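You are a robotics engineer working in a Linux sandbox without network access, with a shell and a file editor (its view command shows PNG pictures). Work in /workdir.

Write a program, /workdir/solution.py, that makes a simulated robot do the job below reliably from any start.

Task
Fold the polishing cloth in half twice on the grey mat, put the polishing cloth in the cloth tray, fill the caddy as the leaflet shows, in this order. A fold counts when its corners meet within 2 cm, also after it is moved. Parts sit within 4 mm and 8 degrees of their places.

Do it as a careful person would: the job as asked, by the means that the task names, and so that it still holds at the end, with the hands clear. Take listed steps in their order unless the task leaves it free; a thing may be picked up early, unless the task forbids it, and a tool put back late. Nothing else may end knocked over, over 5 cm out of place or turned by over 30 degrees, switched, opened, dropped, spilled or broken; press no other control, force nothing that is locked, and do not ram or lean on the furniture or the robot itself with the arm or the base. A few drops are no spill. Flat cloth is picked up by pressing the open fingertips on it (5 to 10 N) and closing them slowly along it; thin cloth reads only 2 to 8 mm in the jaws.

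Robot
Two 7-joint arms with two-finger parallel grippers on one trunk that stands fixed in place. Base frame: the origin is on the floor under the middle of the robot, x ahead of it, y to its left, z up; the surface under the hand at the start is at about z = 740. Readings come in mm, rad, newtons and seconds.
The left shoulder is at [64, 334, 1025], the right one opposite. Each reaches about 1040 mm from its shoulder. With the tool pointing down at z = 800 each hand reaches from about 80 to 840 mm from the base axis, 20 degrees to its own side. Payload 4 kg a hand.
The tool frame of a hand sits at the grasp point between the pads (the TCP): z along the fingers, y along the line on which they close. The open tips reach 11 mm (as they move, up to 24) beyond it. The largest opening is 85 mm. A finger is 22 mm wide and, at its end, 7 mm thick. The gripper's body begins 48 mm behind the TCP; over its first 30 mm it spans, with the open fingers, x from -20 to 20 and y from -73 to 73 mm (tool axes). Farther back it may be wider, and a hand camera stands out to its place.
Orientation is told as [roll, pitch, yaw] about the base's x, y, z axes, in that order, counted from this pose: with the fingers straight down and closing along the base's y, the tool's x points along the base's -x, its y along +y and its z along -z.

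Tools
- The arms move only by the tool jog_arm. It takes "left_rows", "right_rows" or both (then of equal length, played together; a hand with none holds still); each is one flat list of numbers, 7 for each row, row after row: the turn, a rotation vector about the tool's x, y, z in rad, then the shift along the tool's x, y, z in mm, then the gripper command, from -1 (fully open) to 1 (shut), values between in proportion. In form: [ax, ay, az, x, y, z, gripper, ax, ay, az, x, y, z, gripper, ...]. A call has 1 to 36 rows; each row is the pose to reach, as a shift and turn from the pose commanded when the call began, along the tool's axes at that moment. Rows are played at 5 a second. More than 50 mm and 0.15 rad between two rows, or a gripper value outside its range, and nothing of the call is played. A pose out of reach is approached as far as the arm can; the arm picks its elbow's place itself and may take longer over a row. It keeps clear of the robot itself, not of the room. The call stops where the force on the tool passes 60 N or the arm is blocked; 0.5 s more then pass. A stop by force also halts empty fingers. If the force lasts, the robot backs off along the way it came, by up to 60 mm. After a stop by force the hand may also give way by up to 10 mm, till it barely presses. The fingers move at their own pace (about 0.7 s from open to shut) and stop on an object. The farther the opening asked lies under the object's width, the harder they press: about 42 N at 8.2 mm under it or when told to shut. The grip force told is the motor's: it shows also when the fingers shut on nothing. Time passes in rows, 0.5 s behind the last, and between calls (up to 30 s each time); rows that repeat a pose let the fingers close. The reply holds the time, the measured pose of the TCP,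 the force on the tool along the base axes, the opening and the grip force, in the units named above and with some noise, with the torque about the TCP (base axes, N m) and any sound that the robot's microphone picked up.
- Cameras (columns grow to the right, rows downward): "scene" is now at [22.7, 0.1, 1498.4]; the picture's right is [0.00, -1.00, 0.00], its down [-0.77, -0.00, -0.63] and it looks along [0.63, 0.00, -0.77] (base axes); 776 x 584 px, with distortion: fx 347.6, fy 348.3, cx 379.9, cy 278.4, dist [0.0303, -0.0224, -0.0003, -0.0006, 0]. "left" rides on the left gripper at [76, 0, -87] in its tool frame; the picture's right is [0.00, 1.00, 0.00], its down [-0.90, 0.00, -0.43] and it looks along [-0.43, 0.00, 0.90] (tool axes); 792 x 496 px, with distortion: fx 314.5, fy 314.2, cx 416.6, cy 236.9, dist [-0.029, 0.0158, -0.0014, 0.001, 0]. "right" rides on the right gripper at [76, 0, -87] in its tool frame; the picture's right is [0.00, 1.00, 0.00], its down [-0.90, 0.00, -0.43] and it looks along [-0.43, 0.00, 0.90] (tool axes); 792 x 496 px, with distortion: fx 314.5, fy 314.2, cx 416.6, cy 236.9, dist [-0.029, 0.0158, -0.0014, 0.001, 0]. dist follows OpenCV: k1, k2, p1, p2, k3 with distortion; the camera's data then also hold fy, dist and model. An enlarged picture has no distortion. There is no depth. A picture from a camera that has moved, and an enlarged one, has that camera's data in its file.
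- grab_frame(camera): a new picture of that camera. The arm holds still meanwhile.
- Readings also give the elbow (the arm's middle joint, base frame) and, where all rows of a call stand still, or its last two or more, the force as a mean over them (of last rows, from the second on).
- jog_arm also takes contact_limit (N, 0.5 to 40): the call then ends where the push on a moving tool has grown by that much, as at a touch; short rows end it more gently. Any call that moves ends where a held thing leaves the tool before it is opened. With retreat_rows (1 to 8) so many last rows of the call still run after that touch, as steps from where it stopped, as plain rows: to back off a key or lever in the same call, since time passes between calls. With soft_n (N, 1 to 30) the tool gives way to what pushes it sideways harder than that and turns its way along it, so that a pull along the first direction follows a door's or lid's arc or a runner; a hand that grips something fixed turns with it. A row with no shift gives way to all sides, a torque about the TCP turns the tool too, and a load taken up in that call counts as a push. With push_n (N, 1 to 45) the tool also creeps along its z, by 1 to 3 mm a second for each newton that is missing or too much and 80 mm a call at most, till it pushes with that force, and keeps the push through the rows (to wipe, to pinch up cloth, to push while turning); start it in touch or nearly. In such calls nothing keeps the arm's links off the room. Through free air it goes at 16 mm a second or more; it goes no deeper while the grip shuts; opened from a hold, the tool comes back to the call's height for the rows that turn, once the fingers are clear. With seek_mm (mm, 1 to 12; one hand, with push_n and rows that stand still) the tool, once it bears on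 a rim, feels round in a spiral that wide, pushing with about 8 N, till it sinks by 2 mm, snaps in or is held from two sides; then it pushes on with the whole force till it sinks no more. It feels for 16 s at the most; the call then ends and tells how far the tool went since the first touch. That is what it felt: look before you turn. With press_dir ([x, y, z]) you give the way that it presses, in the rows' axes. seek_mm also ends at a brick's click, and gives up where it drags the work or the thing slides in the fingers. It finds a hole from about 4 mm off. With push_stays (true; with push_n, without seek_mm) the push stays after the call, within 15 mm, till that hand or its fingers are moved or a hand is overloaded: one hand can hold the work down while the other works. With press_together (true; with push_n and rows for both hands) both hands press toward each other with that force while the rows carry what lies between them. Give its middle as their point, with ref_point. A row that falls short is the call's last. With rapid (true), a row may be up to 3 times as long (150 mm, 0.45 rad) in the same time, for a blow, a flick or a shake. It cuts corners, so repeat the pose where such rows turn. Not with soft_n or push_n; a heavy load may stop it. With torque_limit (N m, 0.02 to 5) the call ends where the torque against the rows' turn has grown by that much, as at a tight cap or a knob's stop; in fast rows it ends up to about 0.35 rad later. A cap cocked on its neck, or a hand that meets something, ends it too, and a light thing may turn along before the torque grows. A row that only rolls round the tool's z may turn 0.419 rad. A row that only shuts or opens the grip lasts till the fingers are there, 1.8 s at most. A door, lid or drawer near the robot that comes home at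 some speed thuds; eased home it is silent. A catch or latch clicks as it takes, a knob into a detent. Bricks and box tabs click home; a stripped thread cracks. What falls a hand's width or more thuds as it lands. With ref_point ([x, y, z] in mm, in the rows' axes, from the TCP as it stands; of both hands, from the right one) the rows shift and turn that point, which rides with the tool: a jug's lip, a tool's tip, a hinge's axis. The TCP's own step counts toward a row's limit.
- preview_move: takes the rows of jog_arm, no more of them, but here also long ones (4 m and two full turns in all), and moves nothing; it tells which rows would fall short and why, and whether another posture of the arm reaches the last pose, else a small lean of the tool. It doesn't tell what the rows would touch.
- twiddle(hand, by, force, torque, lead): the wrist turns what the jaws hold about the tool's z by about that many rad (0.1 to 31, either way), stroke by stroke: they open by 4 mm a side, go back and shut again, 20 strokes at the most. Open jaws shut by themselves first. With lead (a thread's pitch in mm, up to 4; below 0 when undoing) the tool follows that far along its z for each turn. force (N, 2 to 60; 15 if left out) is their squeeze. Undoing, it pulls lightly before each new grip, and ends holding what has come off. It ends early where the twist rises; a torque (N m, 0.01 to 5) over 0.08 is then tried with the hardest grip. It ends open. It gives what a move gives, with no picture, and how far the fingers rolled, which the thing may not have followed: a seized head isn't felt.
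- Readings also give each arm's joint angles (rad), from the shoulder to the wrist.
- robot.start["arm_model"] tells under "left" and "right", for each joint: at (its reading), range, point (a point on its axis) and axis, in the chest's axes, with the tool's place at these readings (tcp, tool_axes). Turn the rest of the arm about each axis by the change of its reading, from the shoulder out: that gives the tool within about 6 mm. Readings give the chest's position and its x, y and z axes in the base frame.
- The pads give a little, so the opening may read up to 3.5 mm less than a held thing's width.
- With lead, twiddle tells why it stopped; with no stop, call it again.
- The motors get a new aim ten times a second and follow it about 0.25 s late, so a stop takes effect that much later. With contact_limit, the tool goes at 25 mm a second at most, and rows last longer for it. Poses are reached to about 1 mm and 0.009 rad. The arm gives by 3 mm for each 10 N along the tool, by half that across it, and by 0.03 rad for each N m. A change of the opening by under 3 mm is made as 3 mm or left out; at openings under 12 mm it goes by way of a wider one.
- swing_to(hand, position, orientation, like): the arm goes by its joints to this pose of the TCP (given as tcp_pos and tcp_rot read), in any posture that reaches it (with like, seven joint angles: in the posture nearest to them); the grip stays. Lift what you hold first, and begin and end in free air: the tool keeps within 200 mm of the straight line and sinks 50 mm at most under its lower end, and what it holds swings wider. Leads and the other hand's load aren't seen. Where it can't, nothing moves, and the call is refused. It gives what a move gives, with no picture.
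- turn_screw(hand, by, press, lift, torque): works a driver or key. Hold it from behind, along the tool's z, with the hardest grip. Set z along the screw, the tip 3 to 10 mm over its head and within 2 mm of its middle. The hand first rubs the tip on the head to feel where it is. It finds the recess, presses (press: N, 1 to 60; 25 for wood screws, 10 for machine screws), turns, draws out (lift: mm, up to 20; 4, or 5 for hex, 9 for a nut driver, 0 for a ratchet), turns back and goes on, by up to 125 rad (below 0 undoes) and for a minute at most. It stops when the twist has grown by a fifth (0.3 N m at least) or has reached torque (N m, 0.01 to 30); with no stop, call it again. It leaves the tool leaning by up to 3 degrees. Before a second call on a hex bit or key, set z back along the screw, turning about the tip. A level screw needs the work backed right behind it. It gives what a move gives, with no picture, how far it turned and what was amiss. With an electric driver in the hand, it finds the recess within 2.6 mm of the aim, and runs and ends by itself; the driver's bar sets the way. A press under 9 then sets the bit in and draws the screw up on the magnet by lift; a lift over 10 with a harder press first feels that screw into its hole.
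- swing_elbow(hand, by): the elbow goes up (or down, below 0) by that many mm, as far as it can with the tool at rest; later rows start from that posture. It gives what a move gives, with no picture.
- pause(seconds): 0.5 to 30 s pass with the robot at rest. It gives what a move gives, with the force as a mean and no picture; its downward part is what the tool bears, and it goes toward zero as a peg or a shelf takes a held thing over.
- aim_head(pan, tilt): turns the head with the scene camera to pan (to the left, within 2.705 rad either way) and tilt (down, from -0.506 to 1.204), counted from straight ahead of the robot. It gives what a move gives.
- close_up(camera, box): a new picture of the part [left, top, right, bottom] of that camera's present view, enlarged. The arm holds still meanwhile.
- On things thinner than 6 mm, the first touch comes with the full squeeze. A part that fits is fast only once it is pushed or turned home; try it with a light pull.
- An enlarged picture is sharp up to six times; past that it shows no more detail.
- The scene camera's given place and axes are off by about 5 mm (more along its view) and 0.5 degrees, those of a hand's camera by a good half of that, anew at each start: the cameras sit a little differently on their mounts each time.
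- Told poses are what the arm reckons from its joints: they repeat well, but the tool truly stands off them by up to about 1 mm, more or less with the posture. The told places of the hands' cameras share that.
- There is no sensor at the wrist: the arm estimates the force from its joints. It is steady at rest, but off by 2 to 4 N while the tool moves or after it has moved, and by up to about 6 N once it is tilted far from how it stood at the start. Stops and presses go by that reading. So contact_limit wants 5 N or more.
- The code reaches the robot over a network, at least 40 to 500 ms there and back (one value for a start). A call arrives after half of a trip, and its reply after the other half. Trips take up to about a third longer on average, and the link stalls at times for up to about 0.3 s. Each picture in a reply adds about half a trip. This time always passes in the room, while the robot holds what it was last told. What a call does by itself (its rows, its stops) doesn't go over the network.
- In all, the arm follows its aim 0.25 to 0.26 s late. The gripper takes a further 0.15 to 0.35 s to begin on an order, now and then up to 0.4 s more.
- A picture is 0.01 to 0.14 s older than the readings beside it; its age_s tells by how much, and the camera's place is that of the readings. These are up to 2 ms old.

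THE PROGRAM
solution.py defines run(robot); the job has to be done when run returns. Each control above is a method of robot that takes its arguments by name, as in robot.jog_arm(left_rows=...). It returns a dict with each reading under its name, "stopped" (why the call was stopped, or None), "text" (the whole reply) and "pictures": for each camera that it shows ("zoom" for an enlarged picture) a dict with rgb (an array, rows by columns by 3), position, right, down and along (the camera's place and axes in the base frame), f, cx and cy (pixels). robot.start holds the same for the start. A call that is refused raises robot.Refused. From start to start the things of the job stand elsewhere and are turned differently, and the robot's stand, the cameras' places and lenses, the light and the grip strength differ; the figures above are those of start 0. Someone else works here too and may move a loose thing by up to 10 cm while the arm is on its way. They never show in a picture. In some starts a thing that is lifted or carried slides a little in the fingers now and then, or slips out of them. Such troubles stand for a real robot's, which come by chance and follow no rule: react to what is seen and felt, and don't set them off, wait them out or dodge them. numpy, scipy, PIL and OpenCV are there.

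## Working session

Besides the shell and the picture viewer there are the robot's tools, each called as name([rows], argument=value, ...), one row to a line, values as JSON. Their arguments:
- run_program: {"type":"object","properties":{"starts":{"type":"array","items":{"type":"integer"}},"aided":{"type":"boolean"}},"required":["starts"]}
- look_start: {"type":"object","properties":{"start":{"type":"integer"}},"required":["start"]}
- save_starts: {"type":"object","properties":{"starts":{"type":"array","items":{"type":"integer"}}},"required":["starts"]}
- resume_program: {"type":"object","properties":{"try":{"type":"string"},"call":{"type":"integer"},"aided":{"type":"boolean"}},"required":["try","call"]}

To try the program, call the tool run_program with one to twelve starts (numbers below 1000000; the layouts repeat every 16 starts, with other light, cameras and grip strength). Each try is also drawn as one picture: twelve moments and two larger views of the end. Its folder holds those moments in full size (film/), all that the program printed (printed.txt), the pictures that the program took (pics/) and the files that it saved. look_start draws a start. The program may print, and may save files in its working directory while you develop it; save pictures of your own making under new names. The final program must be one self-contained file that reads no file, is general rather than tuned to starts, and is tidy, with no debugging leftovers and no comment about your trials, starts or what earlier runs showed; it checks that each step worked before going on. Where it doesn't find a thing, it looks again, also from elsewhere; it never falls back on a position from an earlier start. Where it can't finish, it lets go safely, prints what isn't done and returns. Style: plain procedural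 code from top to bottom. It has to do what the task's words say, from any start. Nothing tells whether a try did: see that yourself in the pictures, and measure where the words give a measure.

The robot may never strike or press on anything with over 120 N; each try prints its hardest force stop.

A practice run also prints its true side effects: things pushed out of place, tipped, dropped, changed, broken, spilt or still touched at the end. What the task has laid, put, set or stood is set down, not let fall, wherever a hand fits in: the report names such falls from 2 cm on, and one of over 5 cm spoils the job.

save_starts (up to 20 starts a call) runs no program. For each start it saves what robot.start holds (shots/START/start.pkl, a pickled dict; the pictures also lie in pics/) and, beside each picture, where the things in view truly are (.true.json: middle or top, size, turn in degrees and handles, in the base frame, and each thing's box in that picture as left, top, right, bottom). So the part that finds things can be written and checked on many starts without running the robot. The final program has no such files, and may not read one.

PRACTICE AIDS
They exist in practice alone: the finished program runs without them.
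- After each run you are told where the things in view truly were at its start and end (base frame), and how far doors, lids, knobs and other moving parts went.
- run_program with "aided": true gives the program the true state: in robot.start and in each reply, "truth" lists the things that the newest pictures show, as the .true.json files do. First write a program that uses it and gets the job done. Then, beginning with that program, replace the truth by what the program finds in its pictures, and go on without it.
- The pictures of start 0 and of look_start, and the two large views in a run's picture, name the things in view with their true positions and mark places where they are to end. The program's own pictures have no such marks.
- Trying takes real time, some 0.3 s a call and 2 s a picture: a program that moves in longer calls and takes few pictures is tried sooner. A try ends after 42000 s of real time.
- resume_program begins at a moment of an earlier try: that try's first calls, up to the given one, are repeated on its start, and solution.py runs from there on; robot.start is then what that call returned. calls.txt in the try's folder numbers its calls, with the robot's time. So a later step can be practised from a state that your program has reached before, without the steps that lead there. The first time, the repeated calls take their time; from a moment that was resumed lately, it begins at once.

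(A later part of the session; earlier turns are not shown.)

```bash
cd /workdir; cat src/e_paths.py src/f_parts.py
```

```text
# ---------------------------------------------------------------- keeping clear

def hand_spheres(gap):
    """The hand and wrist as balls (x, y, z, radius) in the tool's frame; the fingertips come first."""
    reach, half = tip_length(gap), gap / 2
    pairs = [(5, half + 3.5, reach - 6, 6), (-5, half + 3.5, reach - 6, 6), (0, half + 5, reach - 22, 12),
             (0, half + 14, reach - 45, 16), (0, 31 + half / 2, -62, 21), (0, 14, -68, 20), (58, 28, -168, 30)]
    single = [(0, 0, -118, 40), (0, 0, -160, 46), (0, 0, -205, 46), (0, 0, -255, 48), (80, 0, -98, 30), (55, 0, -130, 26)]
    return np.array([(x, side * y, z, r) for x, y, z, r in pairs for side in (1, -1)] + single)


def part_spheres(name, foot, axis):
    heights, radii = np.array([ring for _, profile in PARTS[name]["shape"] for ring in profile]).T
    along = np.linspace(8, heights[-1] - 6, 9)
    return np.column_stack([foot + along[:, None] * axis, np.interp(along, heights, radii) + 1])


def caddy_spheres(middle, angle):
    points = np.array([(x, y, -14) for x in np.linspace(-88, 88, 11) for y in (-15, 0, 15)])
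    return np.column_stack([middle + points @ spin(Z, angle).T, np.full(len(points), 16)])


def hole(name):
    """The middle of the floor of the part's hole."""
    middle, angle = state["caddy"]
    return middle + PARTS[name]["hole"][0] * heading(angle) - HOLE_DEPTH * Z


def obstacles(*without):
    """The leaflet, the caddy and the parts as balls."""
    left, right = state["leaflet"]
    back = np.cross(unit(left - right), Z)
    spheres = [[(*(left + (right - left) * k + (17 + 0.5 * z) * back + z * Z), 18)
                for k in np.linspace(0.035, 0.965, 14) for z in range(15, 260, 30)]]
    if "caddy" not in without:
        spheres.append(caddy_spheres(*state["caddy"]))
    spheres += [part_spheres(name, *place) for name, place in state["parts"].items() if name not in without]
    spheres += [part_spheres(name, hole(name), Z) for name in state["seated"] if name not in without]
    return np.vstack(spheres)


def distance(spheres, others):
    return float(np.min(cdist(spheres[:, :3], others[:, :3]) - spheres[:, 3:] - others[:, 3]))


def elbow_room(hand, p, R):
    """How far the elbow keeps from the wall, toward which it drifts when the wrist is nearly straight."""
    angles, elbow, _ = posture(hand, p, R)
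    return elbow[1] - state["wall"] - 58 - 200 * max(0.62 - angles[5], 0)


def clearance(hand, p, R, gap, others, load=None, spare=0.08):
    """How far the arm and its load keep from the room; far below zero where it can't reach."""
    _, elbow, room = posture(hand, p, R)
    if room < spare:
        return -100 + 100 * room
    own = hand_spheres(gap) if load is None else np.vstack([hand_spheres(gap), load])
    own[:, :3] = p + own[:, :3] @ R.T
    arm = np.column_stack([np.linspace(p - WRIST_TO_TCP * R[:, 2], elbow, 4), np.full(4, 58)])
    above = np.min(own[6:20, 2] - own[6:20, 3]) - TABLE
    own = np.vstack([own, arm])
    return min(distance(own, others), np.min(own[:, 1] - own[:, 3]) - state["wall"], above, elbow_room(hand, p, R))


def open_air(hand, p, R, height):
    """A place for the hand, near p, that is high and well away from the wall and the leaflet."""
    wrist_side = max(WRIST_TO_TCP * R[1, 2] - 70, 0)
    spot = vec(min(p[0], state["front"] + 300), max(p[1], state["wall"] + 200 + wrist_side), height)
    shifts = sorted((vec(x, y, 0) for x in range(-400, 401, 25) for y in (0, 50, 100)), key=norm)
    return next((spot + shift for shift in shifts if posture(hand, spot + shift, R)[2] > 0.2), spot)


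def go(hand, p, R, gap, others, load):
    """Go to a pose by the lowest way that is clear."""
    p0, R0 = state["aim"][hand]
    turn, spare = turn_between(R0, R), 0.08 if posture(hand, p0, R0)[2] > 0.08 else -1

    def clear(way):
        poses = [(a + (b - a) * k, Rotation.from_rotvec(turn * (s + (t - s) * k)).as_matrix() @ R0)
                 for (a, s), (b, t) in zip([(p0, 0)] + way, way) for k in np.linspace(0, 1, 2 + int(norm(b - a) / 25))]
        return min(clearance(hand, *at, gap, others, load, spare) for at in poses)

    wanted = min(15, *(clearance(hand, *at, gap, others, load, spare) for at in ((p0, R0), (p, R)))) - 2
    ways = [[(level(p0, max(p0[2], z)), 0), (level(p, max(p[2], z)), 1)] for z in (0, max(p0[2], p[2]), 900, 940, 980)]
    for z in (900, 990):
        first, last = open_air(hand, p0, R0, max(p0[2], z)), open_air(hand, p, R, max(p[2], z))
        ways += [[(last, 1)], [(first, 0), (last, 1)], [(level(p0, first[2]), 0), (first, 0), (last, 1), (level(p, last[2]), 1)]]
    best = (-np.inf, None)
    for way in ways:
        best = max(best, (clear(way + [(p, 1)]), way), key=lambda option: option[0])
        if best[0] > wanted:
            break
    note('go', p, best[0], wanted, [w[0] for w in best[1]]) #dbg
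    need(best[0] > min(wanted, 0) - 5, f"there is no clear way for the {hand} hand")
    way = [(a, Rotation.from_rotvec(turn * s).as_matrix() @ R0, gap) for a, s in best[1] if min(norm(a - p0), norm(a - p)) > 1]
    need(move({hand: way + [(p, R, gap)]}, step=45 if load is None else 30, hold=1), f"the {hand} hand was stopped on its way")


def travel(hand, p, R, gap, carried=None):
    """Go to a pose round whatever is in the way; large turns are made high up, by the joints."""
    others, load = obstacles(carried), state["load"] if carried else None
    p0, R0 = state["aim"][hand]
    wound = abs(posture(hand, p, R)[0][6] - joints(hand)[6]) > 2.2
    if elbow_strayed(hand) > 70 or wound or norm(turn_between(R0, R)) > 0.75:
        height = 1010 if carried else 970
        if p0[2] < height - 5 or p0[1] < state["wall"] + 160:
            go(hand, open_air(hand, p0, R0, height), R0, state["gap"][hand], others, load)
        try:
            swing(hand, open_air(hand, p, R, max(height, p[2])), R)
        except state["robot"].Refused:
            swing(hand, vec(430, SIDE[hand] * 250, 1030), upright(X))
            swing(hand, open_air(hand, p, R, max(height, p[2])), R)
    go(hand, p, R, gap, others, load)


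def park(hand, carried=None):
    """Take the hand to where it hides nothing of the mat from the head."""
    p = vec(215, -320, 1000) if hand == "right" else vec(300, 420, 1000)
    if norm(state["aim"][hand][0] - p) > 10:
        travel(hand, p, upright(X), state["gap"][hand], carried)


# ---------------------------------------------------------------- the parts and the caddy

def is_seated(view, name):
    """Whether the view shows the part upright in its hole."""
    shape = [(shade, [(max(h, HOLE_DEPTH), r) for h, r in profile]) for shade, profile in PARTS[name]["shape"]]
    foot = hole(name)
    pixels = project(view, part_spheres(name, foot, Z)[:, :3])
    if pixels.min() < 0 or np.any(pixels >= view["rgb"].shape[1::-1]):
        return False
    margin = 32 * view["f"] / norm(foot - view["place"])
    score = matcher(view, PARTS[name]["colour"], [(shade, rings(profile)) for shade, profile in shape], pixels, margin)
    shift, quality = best_fit(lambda q: score(foot + level(q), np.eye(3)), (0, 0), (2, 2))
    note('seated', name, shift, quality) #dbg
    return quality > 0.5 and norm(shift) < 7


def look_down(p, radius=300):
    """A view of a place from the right hand, as nearly from above as the arm manages."""
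    travel("right", vec(min(p[0], 640), max(p[1], state["wall"] + 150), 1020), upright(X), state["gap"]["right"])
    return look("right", level(p, TABLE), radius)


def survey():
    """Find the caddy and the parts with the head, and from above where that fails or a part seems to have fallen."""
    for hand in HANDS:
        park(hand)
    missing = ["caddy", *PARTS]
    for spot in ("head", "caddy", (100, 200), (330, 200), (200, 480)):
        if spot == "head":
            view = look("scene", vec(state["front"] + 200, state["wall"] + 310, TABLE), 330)
        elif spot != "caddy" or "caddy" in state:
            view = look_down(state["caddy"][0] - 30 * X if spot == "caddy" else vec(state["front"], state["wall"]) + spot)
        if "caddy" in missing and (place := find_caddy(view)):
            state["caddy"] = place
            missing.remove("caddy")
        for name in [] if "caddy" in missing else list(missing):
            if is_seated(view, name):
                state["seated"].add(name)
                state["parts"].pop(name, None)
                missing.remove(name)
            elif (place := find_part(view, name)) and (name not in state["seated"] or norm(level(place[0] - hole(name))) > 15):
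                state["seated"].discard(name)
                state["parts"][name] = place
                missing.remove(name)
        if not missing:
            break
    note('survey', missing, *state.get('caddy', ()), sorted(n[:3] for n in state['seated']), *[x for p in state['parts'].values() for x in p]) #dbg
    need("caddy" not in missing, "the caddy is not to be seen")
    for name, (foot, axis) in list(state["parts"].items()):
        if name in missing:
            del state["parts"][name]
        elif axis[2] < 0.9 and name != "lens brush":
            state["parts"][name] = find_part(look_down(foot + 45 * axis, 110), name) or (foot, axis)


def grip_poses(name, foot, axis, lean, flip, depth=0.0):
    """Poses that hold the part with the tool leaning off its axis; the jaws close level."""
    if axis[2] > 0.9:
        sides = [heading(angle) for angle in np.arange(24) * np.pi / 12]
    else:
        sides = [unit(np.cross(axis, np.cross(axis, Z)))]
    point = foot + PARTS[name]["grip"] * axis
    for side in sides:
        z = np.sin(lean) * side - np.cos(lean) * axis
        x = flip * (np.cos(lean) * side + np.sin(lean) * axis)
        yield point - depth * z, np.column_stack([x, np.cross(z, x), z])


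def best_pose(poses, gap, others, near, rise):
    """The pose with most room round it and above it, and its merit."""
    def merit(p, R):
        room = min(clearance("right", p, R, gap, others), 18)
        if room > -20:
            room = min(room, clearance("right", p + rise * Z, R, gap, others), elbow_room("right", p + 170 * Z, R) + 10)
        return room + 10 * min(posture("right", p, R)[2], 0.45) - 1.5 * norm(turn_between(near, R))
    return max(((merit(p, R), p, R) for p, R in poses), key=lambda option: option[0])


def plan_grip(name, goal_axis, goal_foot):
    """The best way to take the part and bring it to its goal: merit, lean, flip, depth and the pose to take it."""
    part, (foot, axis) = PARTS[name], state["parts"][name]
    others, gap = obstacles(name), part["width"] + 20
    tall = part["shape"][-1][1][-1][0] - part["grip"] > 45
    if axis[2] > 0.9:
        leans = (0.55, 0.75) if tall else (0, 0.3, 0.55, 0.75)
    else:
        leans = (0.8, 1.0, 1.2) if goal_axis[2] > 0.9 else (np.pi / 2, 1.25, 1.9)
    plans = []
    for lean, flip in [(lean, flip) for lean in leans for flip in ((1, -1) if lean else (1,))]:
        if axis[2] > 0.9:
            depths = (0, 12) if lean and foot[1] < state["wall"] + 40 else (0,)
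        else:
            p, R = next(grip_poses(name, foot, axis, lean, flip))
            lowest = p[2] + tip_length(part["width"]) * R[2, 2] - 9 * abs(R[2, 0])
            depths = (max(TABLE + 2 - lowest, 0) / -R[2, 2],)
        for depth in depths:
            taking, p, R = best_pose(grip_poses(name, foot, axis, lean, flip, depth), gap, others, upright(X), 100)
            placing = best_pose(grip_poses(name, goal_foot, goal_axis, lean, flip, depth), gap - 6, others, R, 70)[0]
            merit = min(taking, placing) + 0.2 * max(taking, placing) - 5 * lean + flip - 6 * state["tried"].count((name, lean, flip))
            plans.append((merit, lean, flip, depth, p, R))
    return max(plans, key=lambda plan: plan[0])


def holds(name):
    return width("right") > PARTS[name]["squeeze"] + 2


def take(name, goal_axis, goal_foot):
    """Pick a part up, after a close look at it. Returns the lean, flip and depth of the grip."""
    part = PARTS[name]
    gap = part["width"] + 20
    for _ in range(4):
        merit, lean, flip, depth, p, R = plan_grip(name, goal_axis, goal_foot)
        note('plan', name, merit, lean, flip, depth, p, R[:, 2], R[:, 0]) #dbg
        need(merit > -10, f"the {name} can't be reached")
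        travel("right", p + 100 * Z, R, gap)
        old_foot, old_axis = state["parts"][name]
        old_point = old_foot + part["grip"] * old_axis
        places = (find_part(look(camera, old_foot + 55 * old_axis, 95), name) for camera in ("right", "scene"))
        place = next(filter(None, places), None)
        state["tried"] += [(name, lean, flip)] * (place is None)
        need(place is not None, f"the {name} is not where it was")
        foot, axis = state["parts"][name] = place
        point = foot + part["grip"] * axis
        if norm(point - old_point) < 14 and axis @ old_axis > 0.98:
            break
    else:
        raise Failed(f"the {name} won't stay put")
    R = spin(Z, 0 if axis[2] > 0.9 else bearing(axis) - bearing(old_axis)) @ R
    p = point - depth * R[:, 2]
    state["tried"].append((name, lean, flip))
    need(move({"right": [(p + 95 * Z, R)]}, hold=1), "the hand was stopped")
    state["aim"]["right"] = pose("right")
    need(move({"right": (p,)}, hold=1, contact_limit=9), f"the hand met something on its way to the {name}")
    move({"right": (None, None, part["squeeze"])}, hold=5)
    note('took', name, foot, axis, width('right'), state['now']['right_finger_force']) #dbg
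    need(holds(name), f"the jaws missed the {name}")
    state["tried"].pop()
    p, R = pose("right")
    state["held"] = name, R.T @ (foot - p) + Y * (R[:, 1] @ (p - point)), unit(R.T @ axis * vec(1, 0, 1))
    state["load"] = part_spheres(*state["held"])
    del state["parts"][name]
    need(move({"right": (p + 22 * Z,)}, step=15), f"the {name} slipped")
    return lean, flip, depth


def check_grip(views):
    """See whether the held part has slid in the jaws."""
    name, foot, axis = state["held"]
    p, R = pose("right")
    grip, across = PARTS[name]["grip"], np.cross(Y, axis)
    scores = []
    for view in views:
        pixels = project(view, part_spheres(name, p + R @ foot, R @ axis)[:, :3])
        pixels = np.clip(pixels, 0, np.array(view["rgb"].shape[1::-1]) - 1)
        area = 0.4 * PARTS[name]["width"] * grip * (view["f"] / norm(p - view["place"])) ** 2
        scores.append(part_matcher(view, name, pixels, 0.9 * view["f"] / norm(p - view["place"]), floor=area))

    def shifted(q):
        turned = spin(Y, q[2]) @ axis
        return foot + grip * (axis - turned) + q[0] * across + q[1] * axis, turned

    def likely(q):
        new_foot, new_axis = shifted(q)
        return sum(score(p + R @ new_foot, R @ new_axis) for score in scores) - 0.02 * np.sum(np.log1p((q / vec(2, 4, 0.05)) ** 2))

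    q, quality = max((best_fit(likely, np.zeros(3), size * vec(1, 1, 0.02)) for size in (4, -8)), key=lambda fit: fit[1])
    note('grip', name, q[:2], np.degrees(q[2]), quality, likely(np.zeros(3))) #dbg
    if quality > max(likely(np.zeros(3)) + 0.28, 0.5):
        state["held"] = name, *shifted(q)
        state["load"] = part_spheres(*state["held"])


def holding_pose(R, goal_foot):
    """The pose near R that has the held part upright with its foot at the goal."""
    _, foot, axis = state["held"]
    tipped = np.cross(R @ axis, Z)
    R = spin(tipped, np.arcsin(norm(tipped))) @ R
    return goal_foot - R @ foot, R


def let_go():
    """Open the jaws and draw the hand up."""
    name, state["held"] = state["held"][0], None
    move({"right": (None, None, min(width("right") + 15, OPEN))}, hold=3)
    p, R = state["aim"]["right"]
    rise = next(z for z in (100, 85, 70, 55, 0) if z == 0 or posture("right", p + z * Z, R)[2] > 0.05)
    need(move({"right": (p + rise * Z,)}, step=20, hold=1), f"the hand was stopped as it left the {name}")


def bring_over_hole(name, grip):
    """Carry the held part over its hole, and make sure that the caddy is still there. Returns the tool's rotation."""
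    def unmoved(place):
        return norm(place[0] - state["caddy"][0]) + 80 * abs(wrap(place[1] - state["caddy"][1])) < 4

    sure = False
    for _ in range(4):
        poses = grip_poses(name, hole(name), Z, *grip)
        R = best_pose(poses, PARTS[name]["width"] + 14, obstacles(), state["aim"]["right"][1], 70)[2]
        travel("right", *holding_pose(R, hole(name) + (HOLE_DEPTH + 20) * Z), state["gap"]["right"], name)
        views = [look(camera, hole(name) + 50 * Z, reach) for camera, reach in (("scene", 170), ("right", 110))]
        check_grip(views)
        fits = (fit_caddy(view, *state["caddy"]) for view in views)
        if sure or any(quality > 0.22 and unmoved(place) for place, quality in fits):
            return R
        park("right", name)
        place = find_caddy(look("scene", state["caddy"][0], 260))
        need(place is not None, "the caddy is not to be seen")
        sure, state["caddy"] = unmoved(place), place
    raise Failed("the caddy won't stay put")


def insert(name, grip):
    """Feel for the hole with light touches, the likeliest places first, and push the held part home."""
    home, R = holding_pose(bring_over_hole(name, grip), hole(name))
    steps = np.arange(-8, 8.1, 0.2)
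    spots = grid(steps, steps, 0).reshape(-1, 3)
    odds = (4 + np.sum(spots ** 2, axis=1) / 2.5 + (spots @ R[:, 1]) ** 2 / 2) ** -2.0
    rim = home[2] + HOLE_DEPTH
    hover = rim + 8
    for _ in range(45):
        spot = spots[odds.argmax()]
        need(move({"right": (level(home + spot, hover), R)}, step=6, hold=1) and holds(name), f"the {name} slipped")
        state["aim"]["right"] = pose("right")
        move({"right": [(level(home + spot, hover), R), (home + spot - 7 * Z,)]}, step=2, contact_limit=6)
        p = pose("right")[0]
        note('down', name, spot, p - home, width('right')) #dbg
        if home[2] + 3 < p[2] < rim - 5:
            move({"right": (None,)}, hold=5, push_n=14, press_dir=[float(v) for v in -R[2]])
        if pose("right")[0][2] < rim - 14:
            let_go()
            state["seated"].add(name)
            return
        hover = max(p[2], rim - 2) + 4
        for tried, share in ((level(p - home), 0.9), (spot, 0.3)):
            odds *= 1 - share * np.exp(-(np.linalg.norm(spots - tried, axis=1) / 1.1) ** 4)
    raise Failed(f"the {name} won't go into its hole")


def free_spots(name, allowed):
    """Places on the mat where the part could be set down with room round it, the nearest first."""
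    others = obstacles(name)
    here = state["parts"][name][0] if name in state["parts"] else pose("right")[0]
    spots = grid(state["front"] + np.arange(45, 460, 20), state["wall"] + np.arange(55, 640, 20), TABLE).reshape(-1, 3)
    spots = [p for p in spots if on_mat(p, 40) and allowed(p)]
    room = [distance(np.array([[*p + z * Z, PARTS[name]["width"] / 2] for z in (14, 60)]), others) for p in spots]
    costs = [norm(level(p - here)) + 6 * max(60 - r, 0) + max(norm(level(p - SHOULDER["right"])) - 620, 0) * 3
             + 3 * max(state["wall"] + 110 - p[1], 0) for p, r in zip(spots, room)]
    return [spots[k] for k in np.argsort(costs) if room[k] > 15]


def set_down(name, p, R):
    """Lower the held thing onto the mat at this pose and leave it."""
    travel("right", p + 22 * Z, R, state["gap"]["right"], name)
    move({"right": (p - 12 * Z,)}, step=5, contact_limit=5)
    need(pose("right")[0][2] < p[2] + 17, f"the {name} met something as it was lowered")
    move({"right": (pose("right")[0],)})
    let_go()


def best_goal(name, goals):
    """The merit of moving the part to the first of these places (foot, axis) that the hand can manage well, and that place."""
    return max(((min(plan_grip(name, axis, foot)[0], 8), (foot, axis)) for foot, axis in goals), key=lambda option: option[0], default=(-99, None))


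def shift_part(name, foot, axis):
    """Move a part to another place on the mat."""
    lean, flip, depth = take(name, axis, foot)
    poses = grip_poses(name, foot, axis, lean, flip, depth)
    set_down(name, *best_pose(poses, PARTS[name]["width"] + 14, obstacles(), state["aim"]["right"][1], 70)[1:])
    state["parts"][name] = foot, axis


def fill_hole(name):
    """Put a part into its hole. One that lies badly for that is first turned in the open."""
    survey()
    if name in state["seated"]:
        return
    need(name in state["parts"], f"the {name} is not to be seen")
    merit = plan_grip(name, Z, hole(name))[0]
    if state["parts"][name][1][2] < 0.9 and merit < 8:
        others = obstacles(name)
        spots = free_spots(name, lambda p: p[1] > state["wall"] + 300 and p[0] > state["front"] + 110 and p[1] < state["tray"][1] - 230)
        goals = [lying(name, *p[:2], np.pi * 0.85) for p in spots]
        better, goal = best_goal(name, [goal for goal in goals if distance(part_spheres(name, *goal), others) > 60][:4])
        if better > merit:
            shift_part(name, *goal)
    insert(name, take(name, Z, hole(name)))


def shift_caddy(shifts):
    """Carry the empty caddy by the first of these shifts whose way is clear. Returns whether there was one."""
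    (middle, angle), others = state["caddy"], obstacles("caddy")
    for shift in shifts:
        way = np.vstack([caddy_spheres(middle + k * shift, angle) for k in (0.5, 1)])
        if distance(way, others) > 4 and way[:, 1].min() > state["wall"] + 25:
            break
    else:
        return False
    poses = [tips_at(middle + along * heading(angle) - 20 * Z, pointed(upright(end * heading(angle)), heading(angle), lean), CADDY[1])[:2]
             for along in (-10, 15, -35, 40, -60) for end in (1, -1) for lean in (0, 0.3, -0.3)]
    gap = CADDY[1] + 20

    def merit(p, R):
        return min(best_pose([(p + way, R)], gap, others, upright(X), 100)[0] for way in (0, shift)) - norm(level(p - middle)) / 30

    p, R = max(poses, key=lambda at: merit(*at))
    note('caddy grip', shift, merit(p, R)) #dbg
    if merit(p, R) < 4:
        return False
    travel("right", p + 110 * Z, R, gap)
    place = find_caddy(look("right", middle, 130))
    if place is None or norm(place[0] - middle) > 4:
        return True
    need(move({"right": (p,)}, hold=1, contact_limit=9), "the hand met something on its way to the caddy")
    move({"right": (None, None, CADDY[1] - 8)}, hold=5)
    need(width("right") > CADDY[1] - 5, "the jaws missed the caddy")
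    carried = move({"right": [(p + 4 * Z,), (p + shift + 4 * Z,), (p + shift,)]}, step=8, hold=1, contact_limit=15)
    move({"right": (level(pose("right")[0], p[2]),)}, step=4)
    shift = level(pose("right")[0] - p)
    state["caddy"], state["caddy shift"] = (middle + shift, place[1]), state["caddy shift"] + shift
    move({"right": (None, None, gap)}, hold=3)
    need(move({"right": (pose("right")[0] + 90 * Z,)}, step=20) and carried, "the caddy met something on its way")
    return True
```

```bash
cd /workdir; cat src/x_run.py src/z_dev.py dev/j2.py dev/lc.py dev/p5.py dev/ed.py
```

```text
# ---------------------------------------------------------------- the job

def get_ready(robot):
    """Bring the arms into a known posture, find the things and tune the cameras to the arms."""
    start = robot.start
    state.update(robot=robot, now=start, gap=dict.fromkeys(HANDS, OPEN), held=None, parts={}, seated=set(), tried=[], pinching={}, cameras={},
                 arms=start["arm_model"], fix=dict.fromkeys((*HANDS, "scene"), np.zeros(6)))
    state["aim"], state["caddy shift"] = {hand: pose(hand) for hand in HANDS}, np.zeros(3)
    for hand in HANDS:
        view, (p, R) = view_of(start["pictures"][hand]), pose(hand)
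        state["cameras"][hand] = dict(view, place=R.T @ (view["place"] - p), axes=view["axes"] @ R)
    robot.aim_head(pan=0, tilt=0.9)
    state["cameras"]["scene"] = view_of(robot.grab_frame(camera="scene")["pictures"]["scene"])
    move({"left": (vec(400, 300, 1020),), "right": (vec(430, -230, 1020),)})
    swing("left", vec(300, 420, 1000), upright(X))
    swing("right", vec(380, -260, 1000), upright(X))
    move({"right": (vec(215, -320, 1000),)}, hold=1)
    view = look("scene", vec(560, -60, TABLE), 480)
    tray = find_tray(view)
    need(tray is not None, "the tray is not to be seen")
    state["tray"] = tray[0]
    find_bounds(view, tray[0])
    note('bounds', state['front'], state['wall'], *state['leaflet']) #dbg
    survey()
    calibrate()


def calibrate():
    """Tune the hand cameras on the fingers, then the head's on where they see the tray and the caddy."""
    for _ in range(3):
        before = state["tray"], state["caddy"][0]
        R = pointed(upright(X), X, 0.5)
        travel("left", before[0] + vec(-105, 0, 220), R, OPEN)
        travel("right", vec(before[1][0] - 40, max(before[1][1], state["wall"] + 150), 950), R, OPEN)
        tuned = [calibrate_hand_camera(hand) for hand in HANDS]
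        close = find_tray(look("left", before[0], 175)), find_caddy(look("right", before[1], 130))
        for hand in HANDS:
            park(hand)
        view = look("scene", (before[0] + before[1]) / 2, 380)
        seen = find_tray(view), find_caddy(view)
        need(seen[0] and seen[1], "the tray or the caddy is not to be seen")
        state["tray"], state["caddy"] = seen[0][0], seen[1]
        if all(tuned) and all(close) and all(norm(a[0] - b) < 4 for a, b in zip(seen, before)):
            break
    else:
        raise Failed("the cameras can't be tuned")
    true, pixels = np.array([place for place, _ in close]), project(view, np.array([place for place, _ in seen]))
    doubt = vec(3, 3, 6, 0.005, 0.005, 0.005)
    state["fix"]["scene"] = doubt * least_squares(
        lambda q: np.append((project(corrected(view, q * doubt), true) - pixels) * 2, q), np.zeros(6)).x
    state["tray"], state["caddy"] = true[0], close[1]
    find_bounds(corrected(view, state["fix"]["scene"]), true[0])
    note('calib', true, state['fix']['scene'][:3], state['fix']['scene'][3:] * 1000, state['front'], state['wall']) #dbg


def succeeds(step, /, *arguments, **options):
    """Whether a step runs through without a mishap."""
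    try:
        step(*arguments, **options)
    except (Failed, state["robot"].Refused) as trouble:
        note('FAILED', step.__name__, *arguments[:1] * (step not in (move, carry)), trouble) #dbg
        state["trouble"] = str(trouble)
        return False
    return True


def put_back():
    """Set the held part down on a free place of the mat."""
    name, foot, _ = state["held"]
    p, R = pose("right")
    move({"right": (p + 30 * Z,)}, step=15)
    drop = min(np.min(state["load"][:, :3] @ R[2] - state["load"][:, 3]), foot @ R[2])
    poses = [(level(spot - turned @ foot, TABLE - drop), turned)
             for spot in free_spots(name, lambda place: True)[:6] for turned in (spin(Z, k * np.pi / 4) @ R for k in range(8))]
    set_down(name, *best_pose(poses, width("right") + 15, obstacles(), R, 70)[1:])


def free_hands():
    """After a mishap: set down what is held, open the jaws and lift the hands."""
    for hand in HANDS:
        state["aim"][hand] = pose(hand)
    if state["held"] and holds(state["held"][0]) and not succeeds(put_back) and state["held"]:
        move({"right": (level(pose("right")[0], TABLE),)}, step=10, contact_limit=6)
        state["aim"]["right"] = pose("right")
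        let_go()
    state["held"] = None
    if state["pinching"]:
        places = {hand: tips(hand) - state["origin"] for hand in state["pinching"]}
        ways = {hand: tips_at(spot(max(ahead, min(up, 200)), left, min(up, 35)), state["aim"][hand][1])
                for hand, (ahead, left, up) in places.items()}
        succeeds(move, ways, step=20, contact_limit=10)
        release(*places)
    for hand in HANDS:
        p, R = state["aim"][hand]
        if p[2] < 860:
            move({hand: [(p + 2 * Z, None, min(width(hand) + 15, OPEN)), (p + 2 * Z,), (p + 90 * Z,)]}, step=20)


def attempt(step, *arguments, tries=4):
    """Do a step, starting it afresh after a mishap."""
    for _ in range(tries):
        if succeeds(step, *arguments):
            return
        succeeds(free_hands)
    raise Failed(state["trouble"])


# ---- dev only
import os, re, sys, pickle, time, traceback
say = print
LOG = []
def note(*a):
    def f(x):
        if isinstance(x, np.ndarray): return str(np.round(x, 2 if x.size and abs(x).max() < 7 else 0).tolist()).replace('.0,', ',').replace('.0]', ']').replace(' ', '')
        if isinstance(x, (float, np.floating)): return f'{x:.2f}'
        return str(x)
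    with open('out.txt', 'a') as o: o.write(' '.join(f(x) for x in a) + '\n')
def variant():
    m = re.search(r'start(\d+)', os.getcwd()); return int(m.group(1)) // 16 if m else None
TRUTH = {}
def true_corners(): return np.array(TRUTH['polishing cloth']['own_corners'])
class Spy:
    def __init__(s, robot):
        s.r = robot; s.start = robot.start; s.Refused = robot.Refused; s.n = 0; s.t0 = time.time(); s.clock = 0
        for t in robot.start.get('truth', []): TRUTH[t['name']] = t
    def __getattr__(s, name):
        def call(**kw):
            who = '<'.join(f.name for f in traceback.extract_stack()[::-1][1:5] if f.name not in ('move', 'look', 'run', '<module>', '<listcomp>'))
            try: r = getattr(s.r, name)(**kw)
            except s.Refused as e: note('REFUSED', name, who, e); raise
            s.n += 1; s.clock = r.get('clock', s.clock)
            for t in r.get('truth') or []: TRUTH[t['name']] = t
            e = dict(n=s.n, name=name, who=who, kw=kw, r={k: v for k, v in r.items() if k != 'pictures'}, aim=dict(state.get('aim', {})))
            e['state'] = pickle.dumps({k: v for k, v in state.items() if k not in ('robot', 'cameras', 'now')})
            for k, p in (r.get('pictures') or {}).items():
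                e['pic'] = dict(p, rgb=cv2.imencode('.jpg', np.ascontiguousarray(p['rgb']), [1, 97, cv2.IMWRITE_JPEG_SAMPLING_FACTOR, cv2.IMWRITE_JPEG_SAMPLING_FACTOR_444])[1]); e['fix'] = dict(state.get('fix', {}))
            with open('log.pkl', 'ab') as o: pickle.dump(e, o)
            t = f'#{s.n} [{s.clock:.0f} {time.time()-s.t0:.0f}] {name[:5]} {who}'
            if 'left_tcp_pos' in r:
                for h in HANDS:
                    if h + '_rows' in kw or kw.get('hand') == h:
                        t += f" |{h[0]} {r[h+'_tcp_pos']} F{np.round(r[h+'_wrist_force']).astype(int).tolist()} w{r[h+'_gripper_width']} e{np.round(r[h+'_elbow']).astype(int).tolist()} j{np.min(JOINT_LIMIT-np.abs(r[h+'_joint angles'])):.2f}"
                ex = [l for l in r['text'].split('\n') if l and not l.startswith(('clock', 'left_', 'right_', 'chest', 'head', 'left joints', 'right joints', 'truth'))]
                t += ' ' + ' '.join(ex)[:260]
            else: t += ' ' + kw.get('camera', '')
            note(t.replace(', ', ','))
            return r
        return call
main_run = globals().get('run')
def run(robot):
    try: (globals().get('experiment') or main_run)(Spy(robot))
    except Exception:
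        note(traceback.format_exc()); say(traceback.format_exc()[-600:])
def snap(tag, c, r):
    look('scene', c, r)
    if TRUTH: note('K', tag, true_corners() - state['origin'], TRUTH['polishing cloth']['top_z'] - 740)


def layer_corners(views, corner, side, height):
    k = true_corners(); want = state['want'][side]
    note('K', 'peek', k - state['origin'], TRUTH['polishing cloth']['top_z'] - 740, round(cdist(k, k).max()))
    return level(k[want[0]], TABLE), level(k[want[1]], TABLE)
def fold_all(v):
    near, bite, bite3 = (60, 68)[v % 2], (39, 42)[v // 2 % 2], (22, 28, 34)[v % 3]; note('V', near, bite, bite3); state['round'] = state.get('round', 0) + 1
    if state['round'] == 1: make_room(); note('origin', state['origin'], state['front'])
    o = spread(); k = true_corners(); far = np.argsort(-k[:, 2] - k[:, 0]); note('K', 'flat', k - state['origin'])
    state['want'] = {s: [max(part, key=lambda i: s * k[i, 1]) for part in (far[:2], far[2:])] for s in (1, -1)}
    corners = match_corners(*fold_once(o))
    along = fold_again(corners, near, bite); state['want'] = {-1: (state['want'][1][1], state['want'][-1][1])}
    match_top_corner('right', corners['right'], along, 8)
    need(state['round'] > 1 or v not in (0, 7), 'forced restart')
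    left = put_in_tray(bite3)
    c = corner_toward(cloth_outline(state['tray'], 150), -X - Y)[0]
    match_top_corner('left', c, left, 12)
    move({"left": (spot(-20, 480, 200), upright(X))}); snap('end', state['tray'], 150); k = true_corners(); say('spread', round(cdist(k, k).max(), 1))
def experiment(robot):
    get_ready(robot)
    try: attempt(fold_all, variant() % 12, tries=2)
    except Failed as e: say('gave up cloth', e); snap('lost', spot(100, 0), 300)
PAR=dict(lo=0.025,hi=0.07,base=0.3,lam=0.8,skip=6,slope=0.22,neg=0.4,prior=1.0,w0=0.5,lo0=0.012)
def edge_scores(shade, on_cloth, lo):
    """For each cell, how well a layer's edge runs from there to the last column, with no other edge in the rows beyond it."""
    P=PAR
    along, across = np.meshgrid(np.arange(-6, 7), np.arange(-6, 7))
    steps = []
    for slope in (0, -0.4, 0.4, -0.8, 0.8):
        u, w = np.array([across - slope * along, along + slope * across]) / np.hypot(1, slope)
        kernel = u * (np.exp(-u ** 2) - 0.085 * np.exp(-u ** 2 / 6)) * np.exp(-w ** 2 / 12)
        step = cv2.filter2D(shade, -1, 2 * kernel / np.abs(kernel).sum())
        steps.append(np.maximum(step, -0.4 * step) * (1 - 0.3 * abs(slope)))
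    edge = np.clip((np.max(steps, axis=0) - lo) / (2*lo), 0, 1) * on_cloth
    beyond = np.maximum.accumulate((edge * (np.argmax(steps, axis=0) < 3))[::-1])[::-1]
    scores = edge - P['base'] - P['lam'] * np.pad(beyond[P['skip']:], ((0, P['skip']), (0, 0)))
    for column in range(scores.shape[1] - 2, -1, -1):
        scores[:, column] += np.maximum(scores[:, column + 1], maximum_filter1d(scores[:, column + 1], 3) - P['slope'])
    return scores


def layer_corners(views, corner, side, height):
    """Where the top layer's corner and the lowest layer's lie; the latter is expected at the given corner."""
    P=PAR
    inside, floor = np.arange(-40, 68, 0.5), corner[2]
    cells = corner + grid(inside, -side * inside, height)
    rises = np.arange(-4, 9 if height < 6 else 21)
    scores = np.zeros((len(rises), *cells.shape[:2])) - P['prior']*np.abs(rises - 2)[:, None, None]
    for view,lo,w in zip(views,(P['lo0'],P['lo'])[-len(views):],(P['w0'],1)[-len(views):]):
        yellow = np.pad((np.abs(view["hue"] - 48) < 20) & (view["saturation"] > 0.17), 0).astype(np.float32)
        cloth = sample(view, yellow, cells) > 0.5
        shade = sample(view, np.log(cv2.GaussianBlur(view["rgb"][..., :2].mean(axis=2, dtype=np.float32), (0, 0), 0.7) + 6), cells)
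        shade = np.where(cloth, shade, np.minimum(shade, np.median(shade[cloth]) - 0.5))
        pixels = project(view, cells)
        on_cloth = maximum_filter(cloth, 3) & np.all((pixels > 2) & (pixels < np.array(yellow.shape[::-1]) - 3), axis=-1)
        wedge = np.where(on_cloth, edge_scores(shade, on_cloth, lo) + edge_scores(shade.T, on_cloth.T, lo).T, -500)
        parallax = (cells[108, 108] - view["place"])[:2] * (1, -side) / (view["place"][2] - cells[0, 0, 2])
        scores += [w*shift(maximum_filter(wedge,3), -2 * rise * parallax, order=0, cval=-500) for rise in rises]
    rise, row, column = np.unravel_index(np.argmax(scores), scores.shape)
    top = cells[row, column] + rises[rise] * Z
    view=views[0]
    yellow = ((np.abs(view["hue"] - 48) < 20) & (view["saturation"] > 0.17)).astype(np.float32)
    cells = cells + (1.5 - height) * Z
    cloth = sample(view, yellow, cells) > 0.5
    cloth = cv2.morphologyEx(cloth.astype(np.uint8), cv2.MORPH_OPEN, np.ones((3, 3)))
    labels = cv2.connectedComponents(cloth)[1]
    cloth = labels == np.argmax(np.bincount(labels[cloth > 0]))
    tips = cells[cloth & (cv2.GaussianBlur(cloth.astype(np.float32), (0, 0), 5) < P.get('frac',0.4))]
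    tips = tips[(np.linalg.norm(tips - corner, axis=1) < 22) & (np.linalg.norm(tips - unproject(view, project(view, top), tips[:1, 2].sum()), axis=1) > P.get('ex',5))]
    signs = vec(1, -side, 0)
    if len(tips): return top, tips[np.argmin(tips @ signs)] - 1.5 * signs, 1
    return top, corner + signs * np.maximum(signs * (top - corner), 0), 0
exec(open('/workdir/dev/pk.py').read())
from scipy.ndimage import maximum_filter1d, maximum_filter, shift
exec(open('/workdir/dev/lc.py').read())
S=[s for s in samples('027') if norm(s['k'][s['want'][0]]-s['corner'])<55 and not(s['st']==1275 and s['n']>200 and s['hand']=='left')]
for s in S: s['V']=[{k:v[k] for k in ('place','f','axes','centre','rgb','hue','saturation')} for v in views_of(s)]
def ev(verbose=False):
    R=[]
    for s in S:
        fl=4*(s['stage']==3); f=vec(1,-s['side'],1)
        top,bot,seen=layer_corners(s['V'],s['corner']+fl*Z,s['side'],s['height']-fl+(1 if s['stage']==1 else 3))
        t,b=s['k'][list(s['want'])]; R.append((*(top-t)*f,*((bot-b)*f)[:2],seen))
        if verbose: print(s['st'],s['n'],s['stage'],s['hand'][0],'true',np.round((t-b)*f),'z',t[2]-TABLE,'top err',np.round(R[-1][:3]),'bot err',np.round(R[-1][3:5]),seen,'*'*int(norm(np.subtract(R[-1][:2],R[-1][3:5]))/4))
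    R=np.array(R); m=np.median(R,axis=0); d=R[:,:2]-R[:,3:5]; e=np.linalg.norm(d-np.median(d,axis=0),axis=1); et=np.linalg.norm(R[:,:2]-m[:2],axis=1)
    return m.round(1),'diff',np.percentile(e,[50,75,90]).round(1),np.minimum(e,12).mean().round(2),'top',np.minimum(et,12).mean().round(2)
print(*ev(True))
P0=dict(PAR)
for k,vals in eval(sys.argv[1]).items():
    for x in vals: PAR=dict(P0,**{k:x}); print(k,x,*ev(),flush=True)
def ed(f,*pairs):
    p='/workdir/src/'+f; s=open(p).read()
    for a,b in zip(pairs[::2],pairs[1::2]):
        if isinstance(a,tuple):
            i=s.index(a[0]); j=s.index(a[1],i) if a[1] else len(s); s=s[:i]+b+s[j:]
        else:
            assert a in s, (f,a); s=s.replace(a,b)
    open(p,'w').write(s)
```

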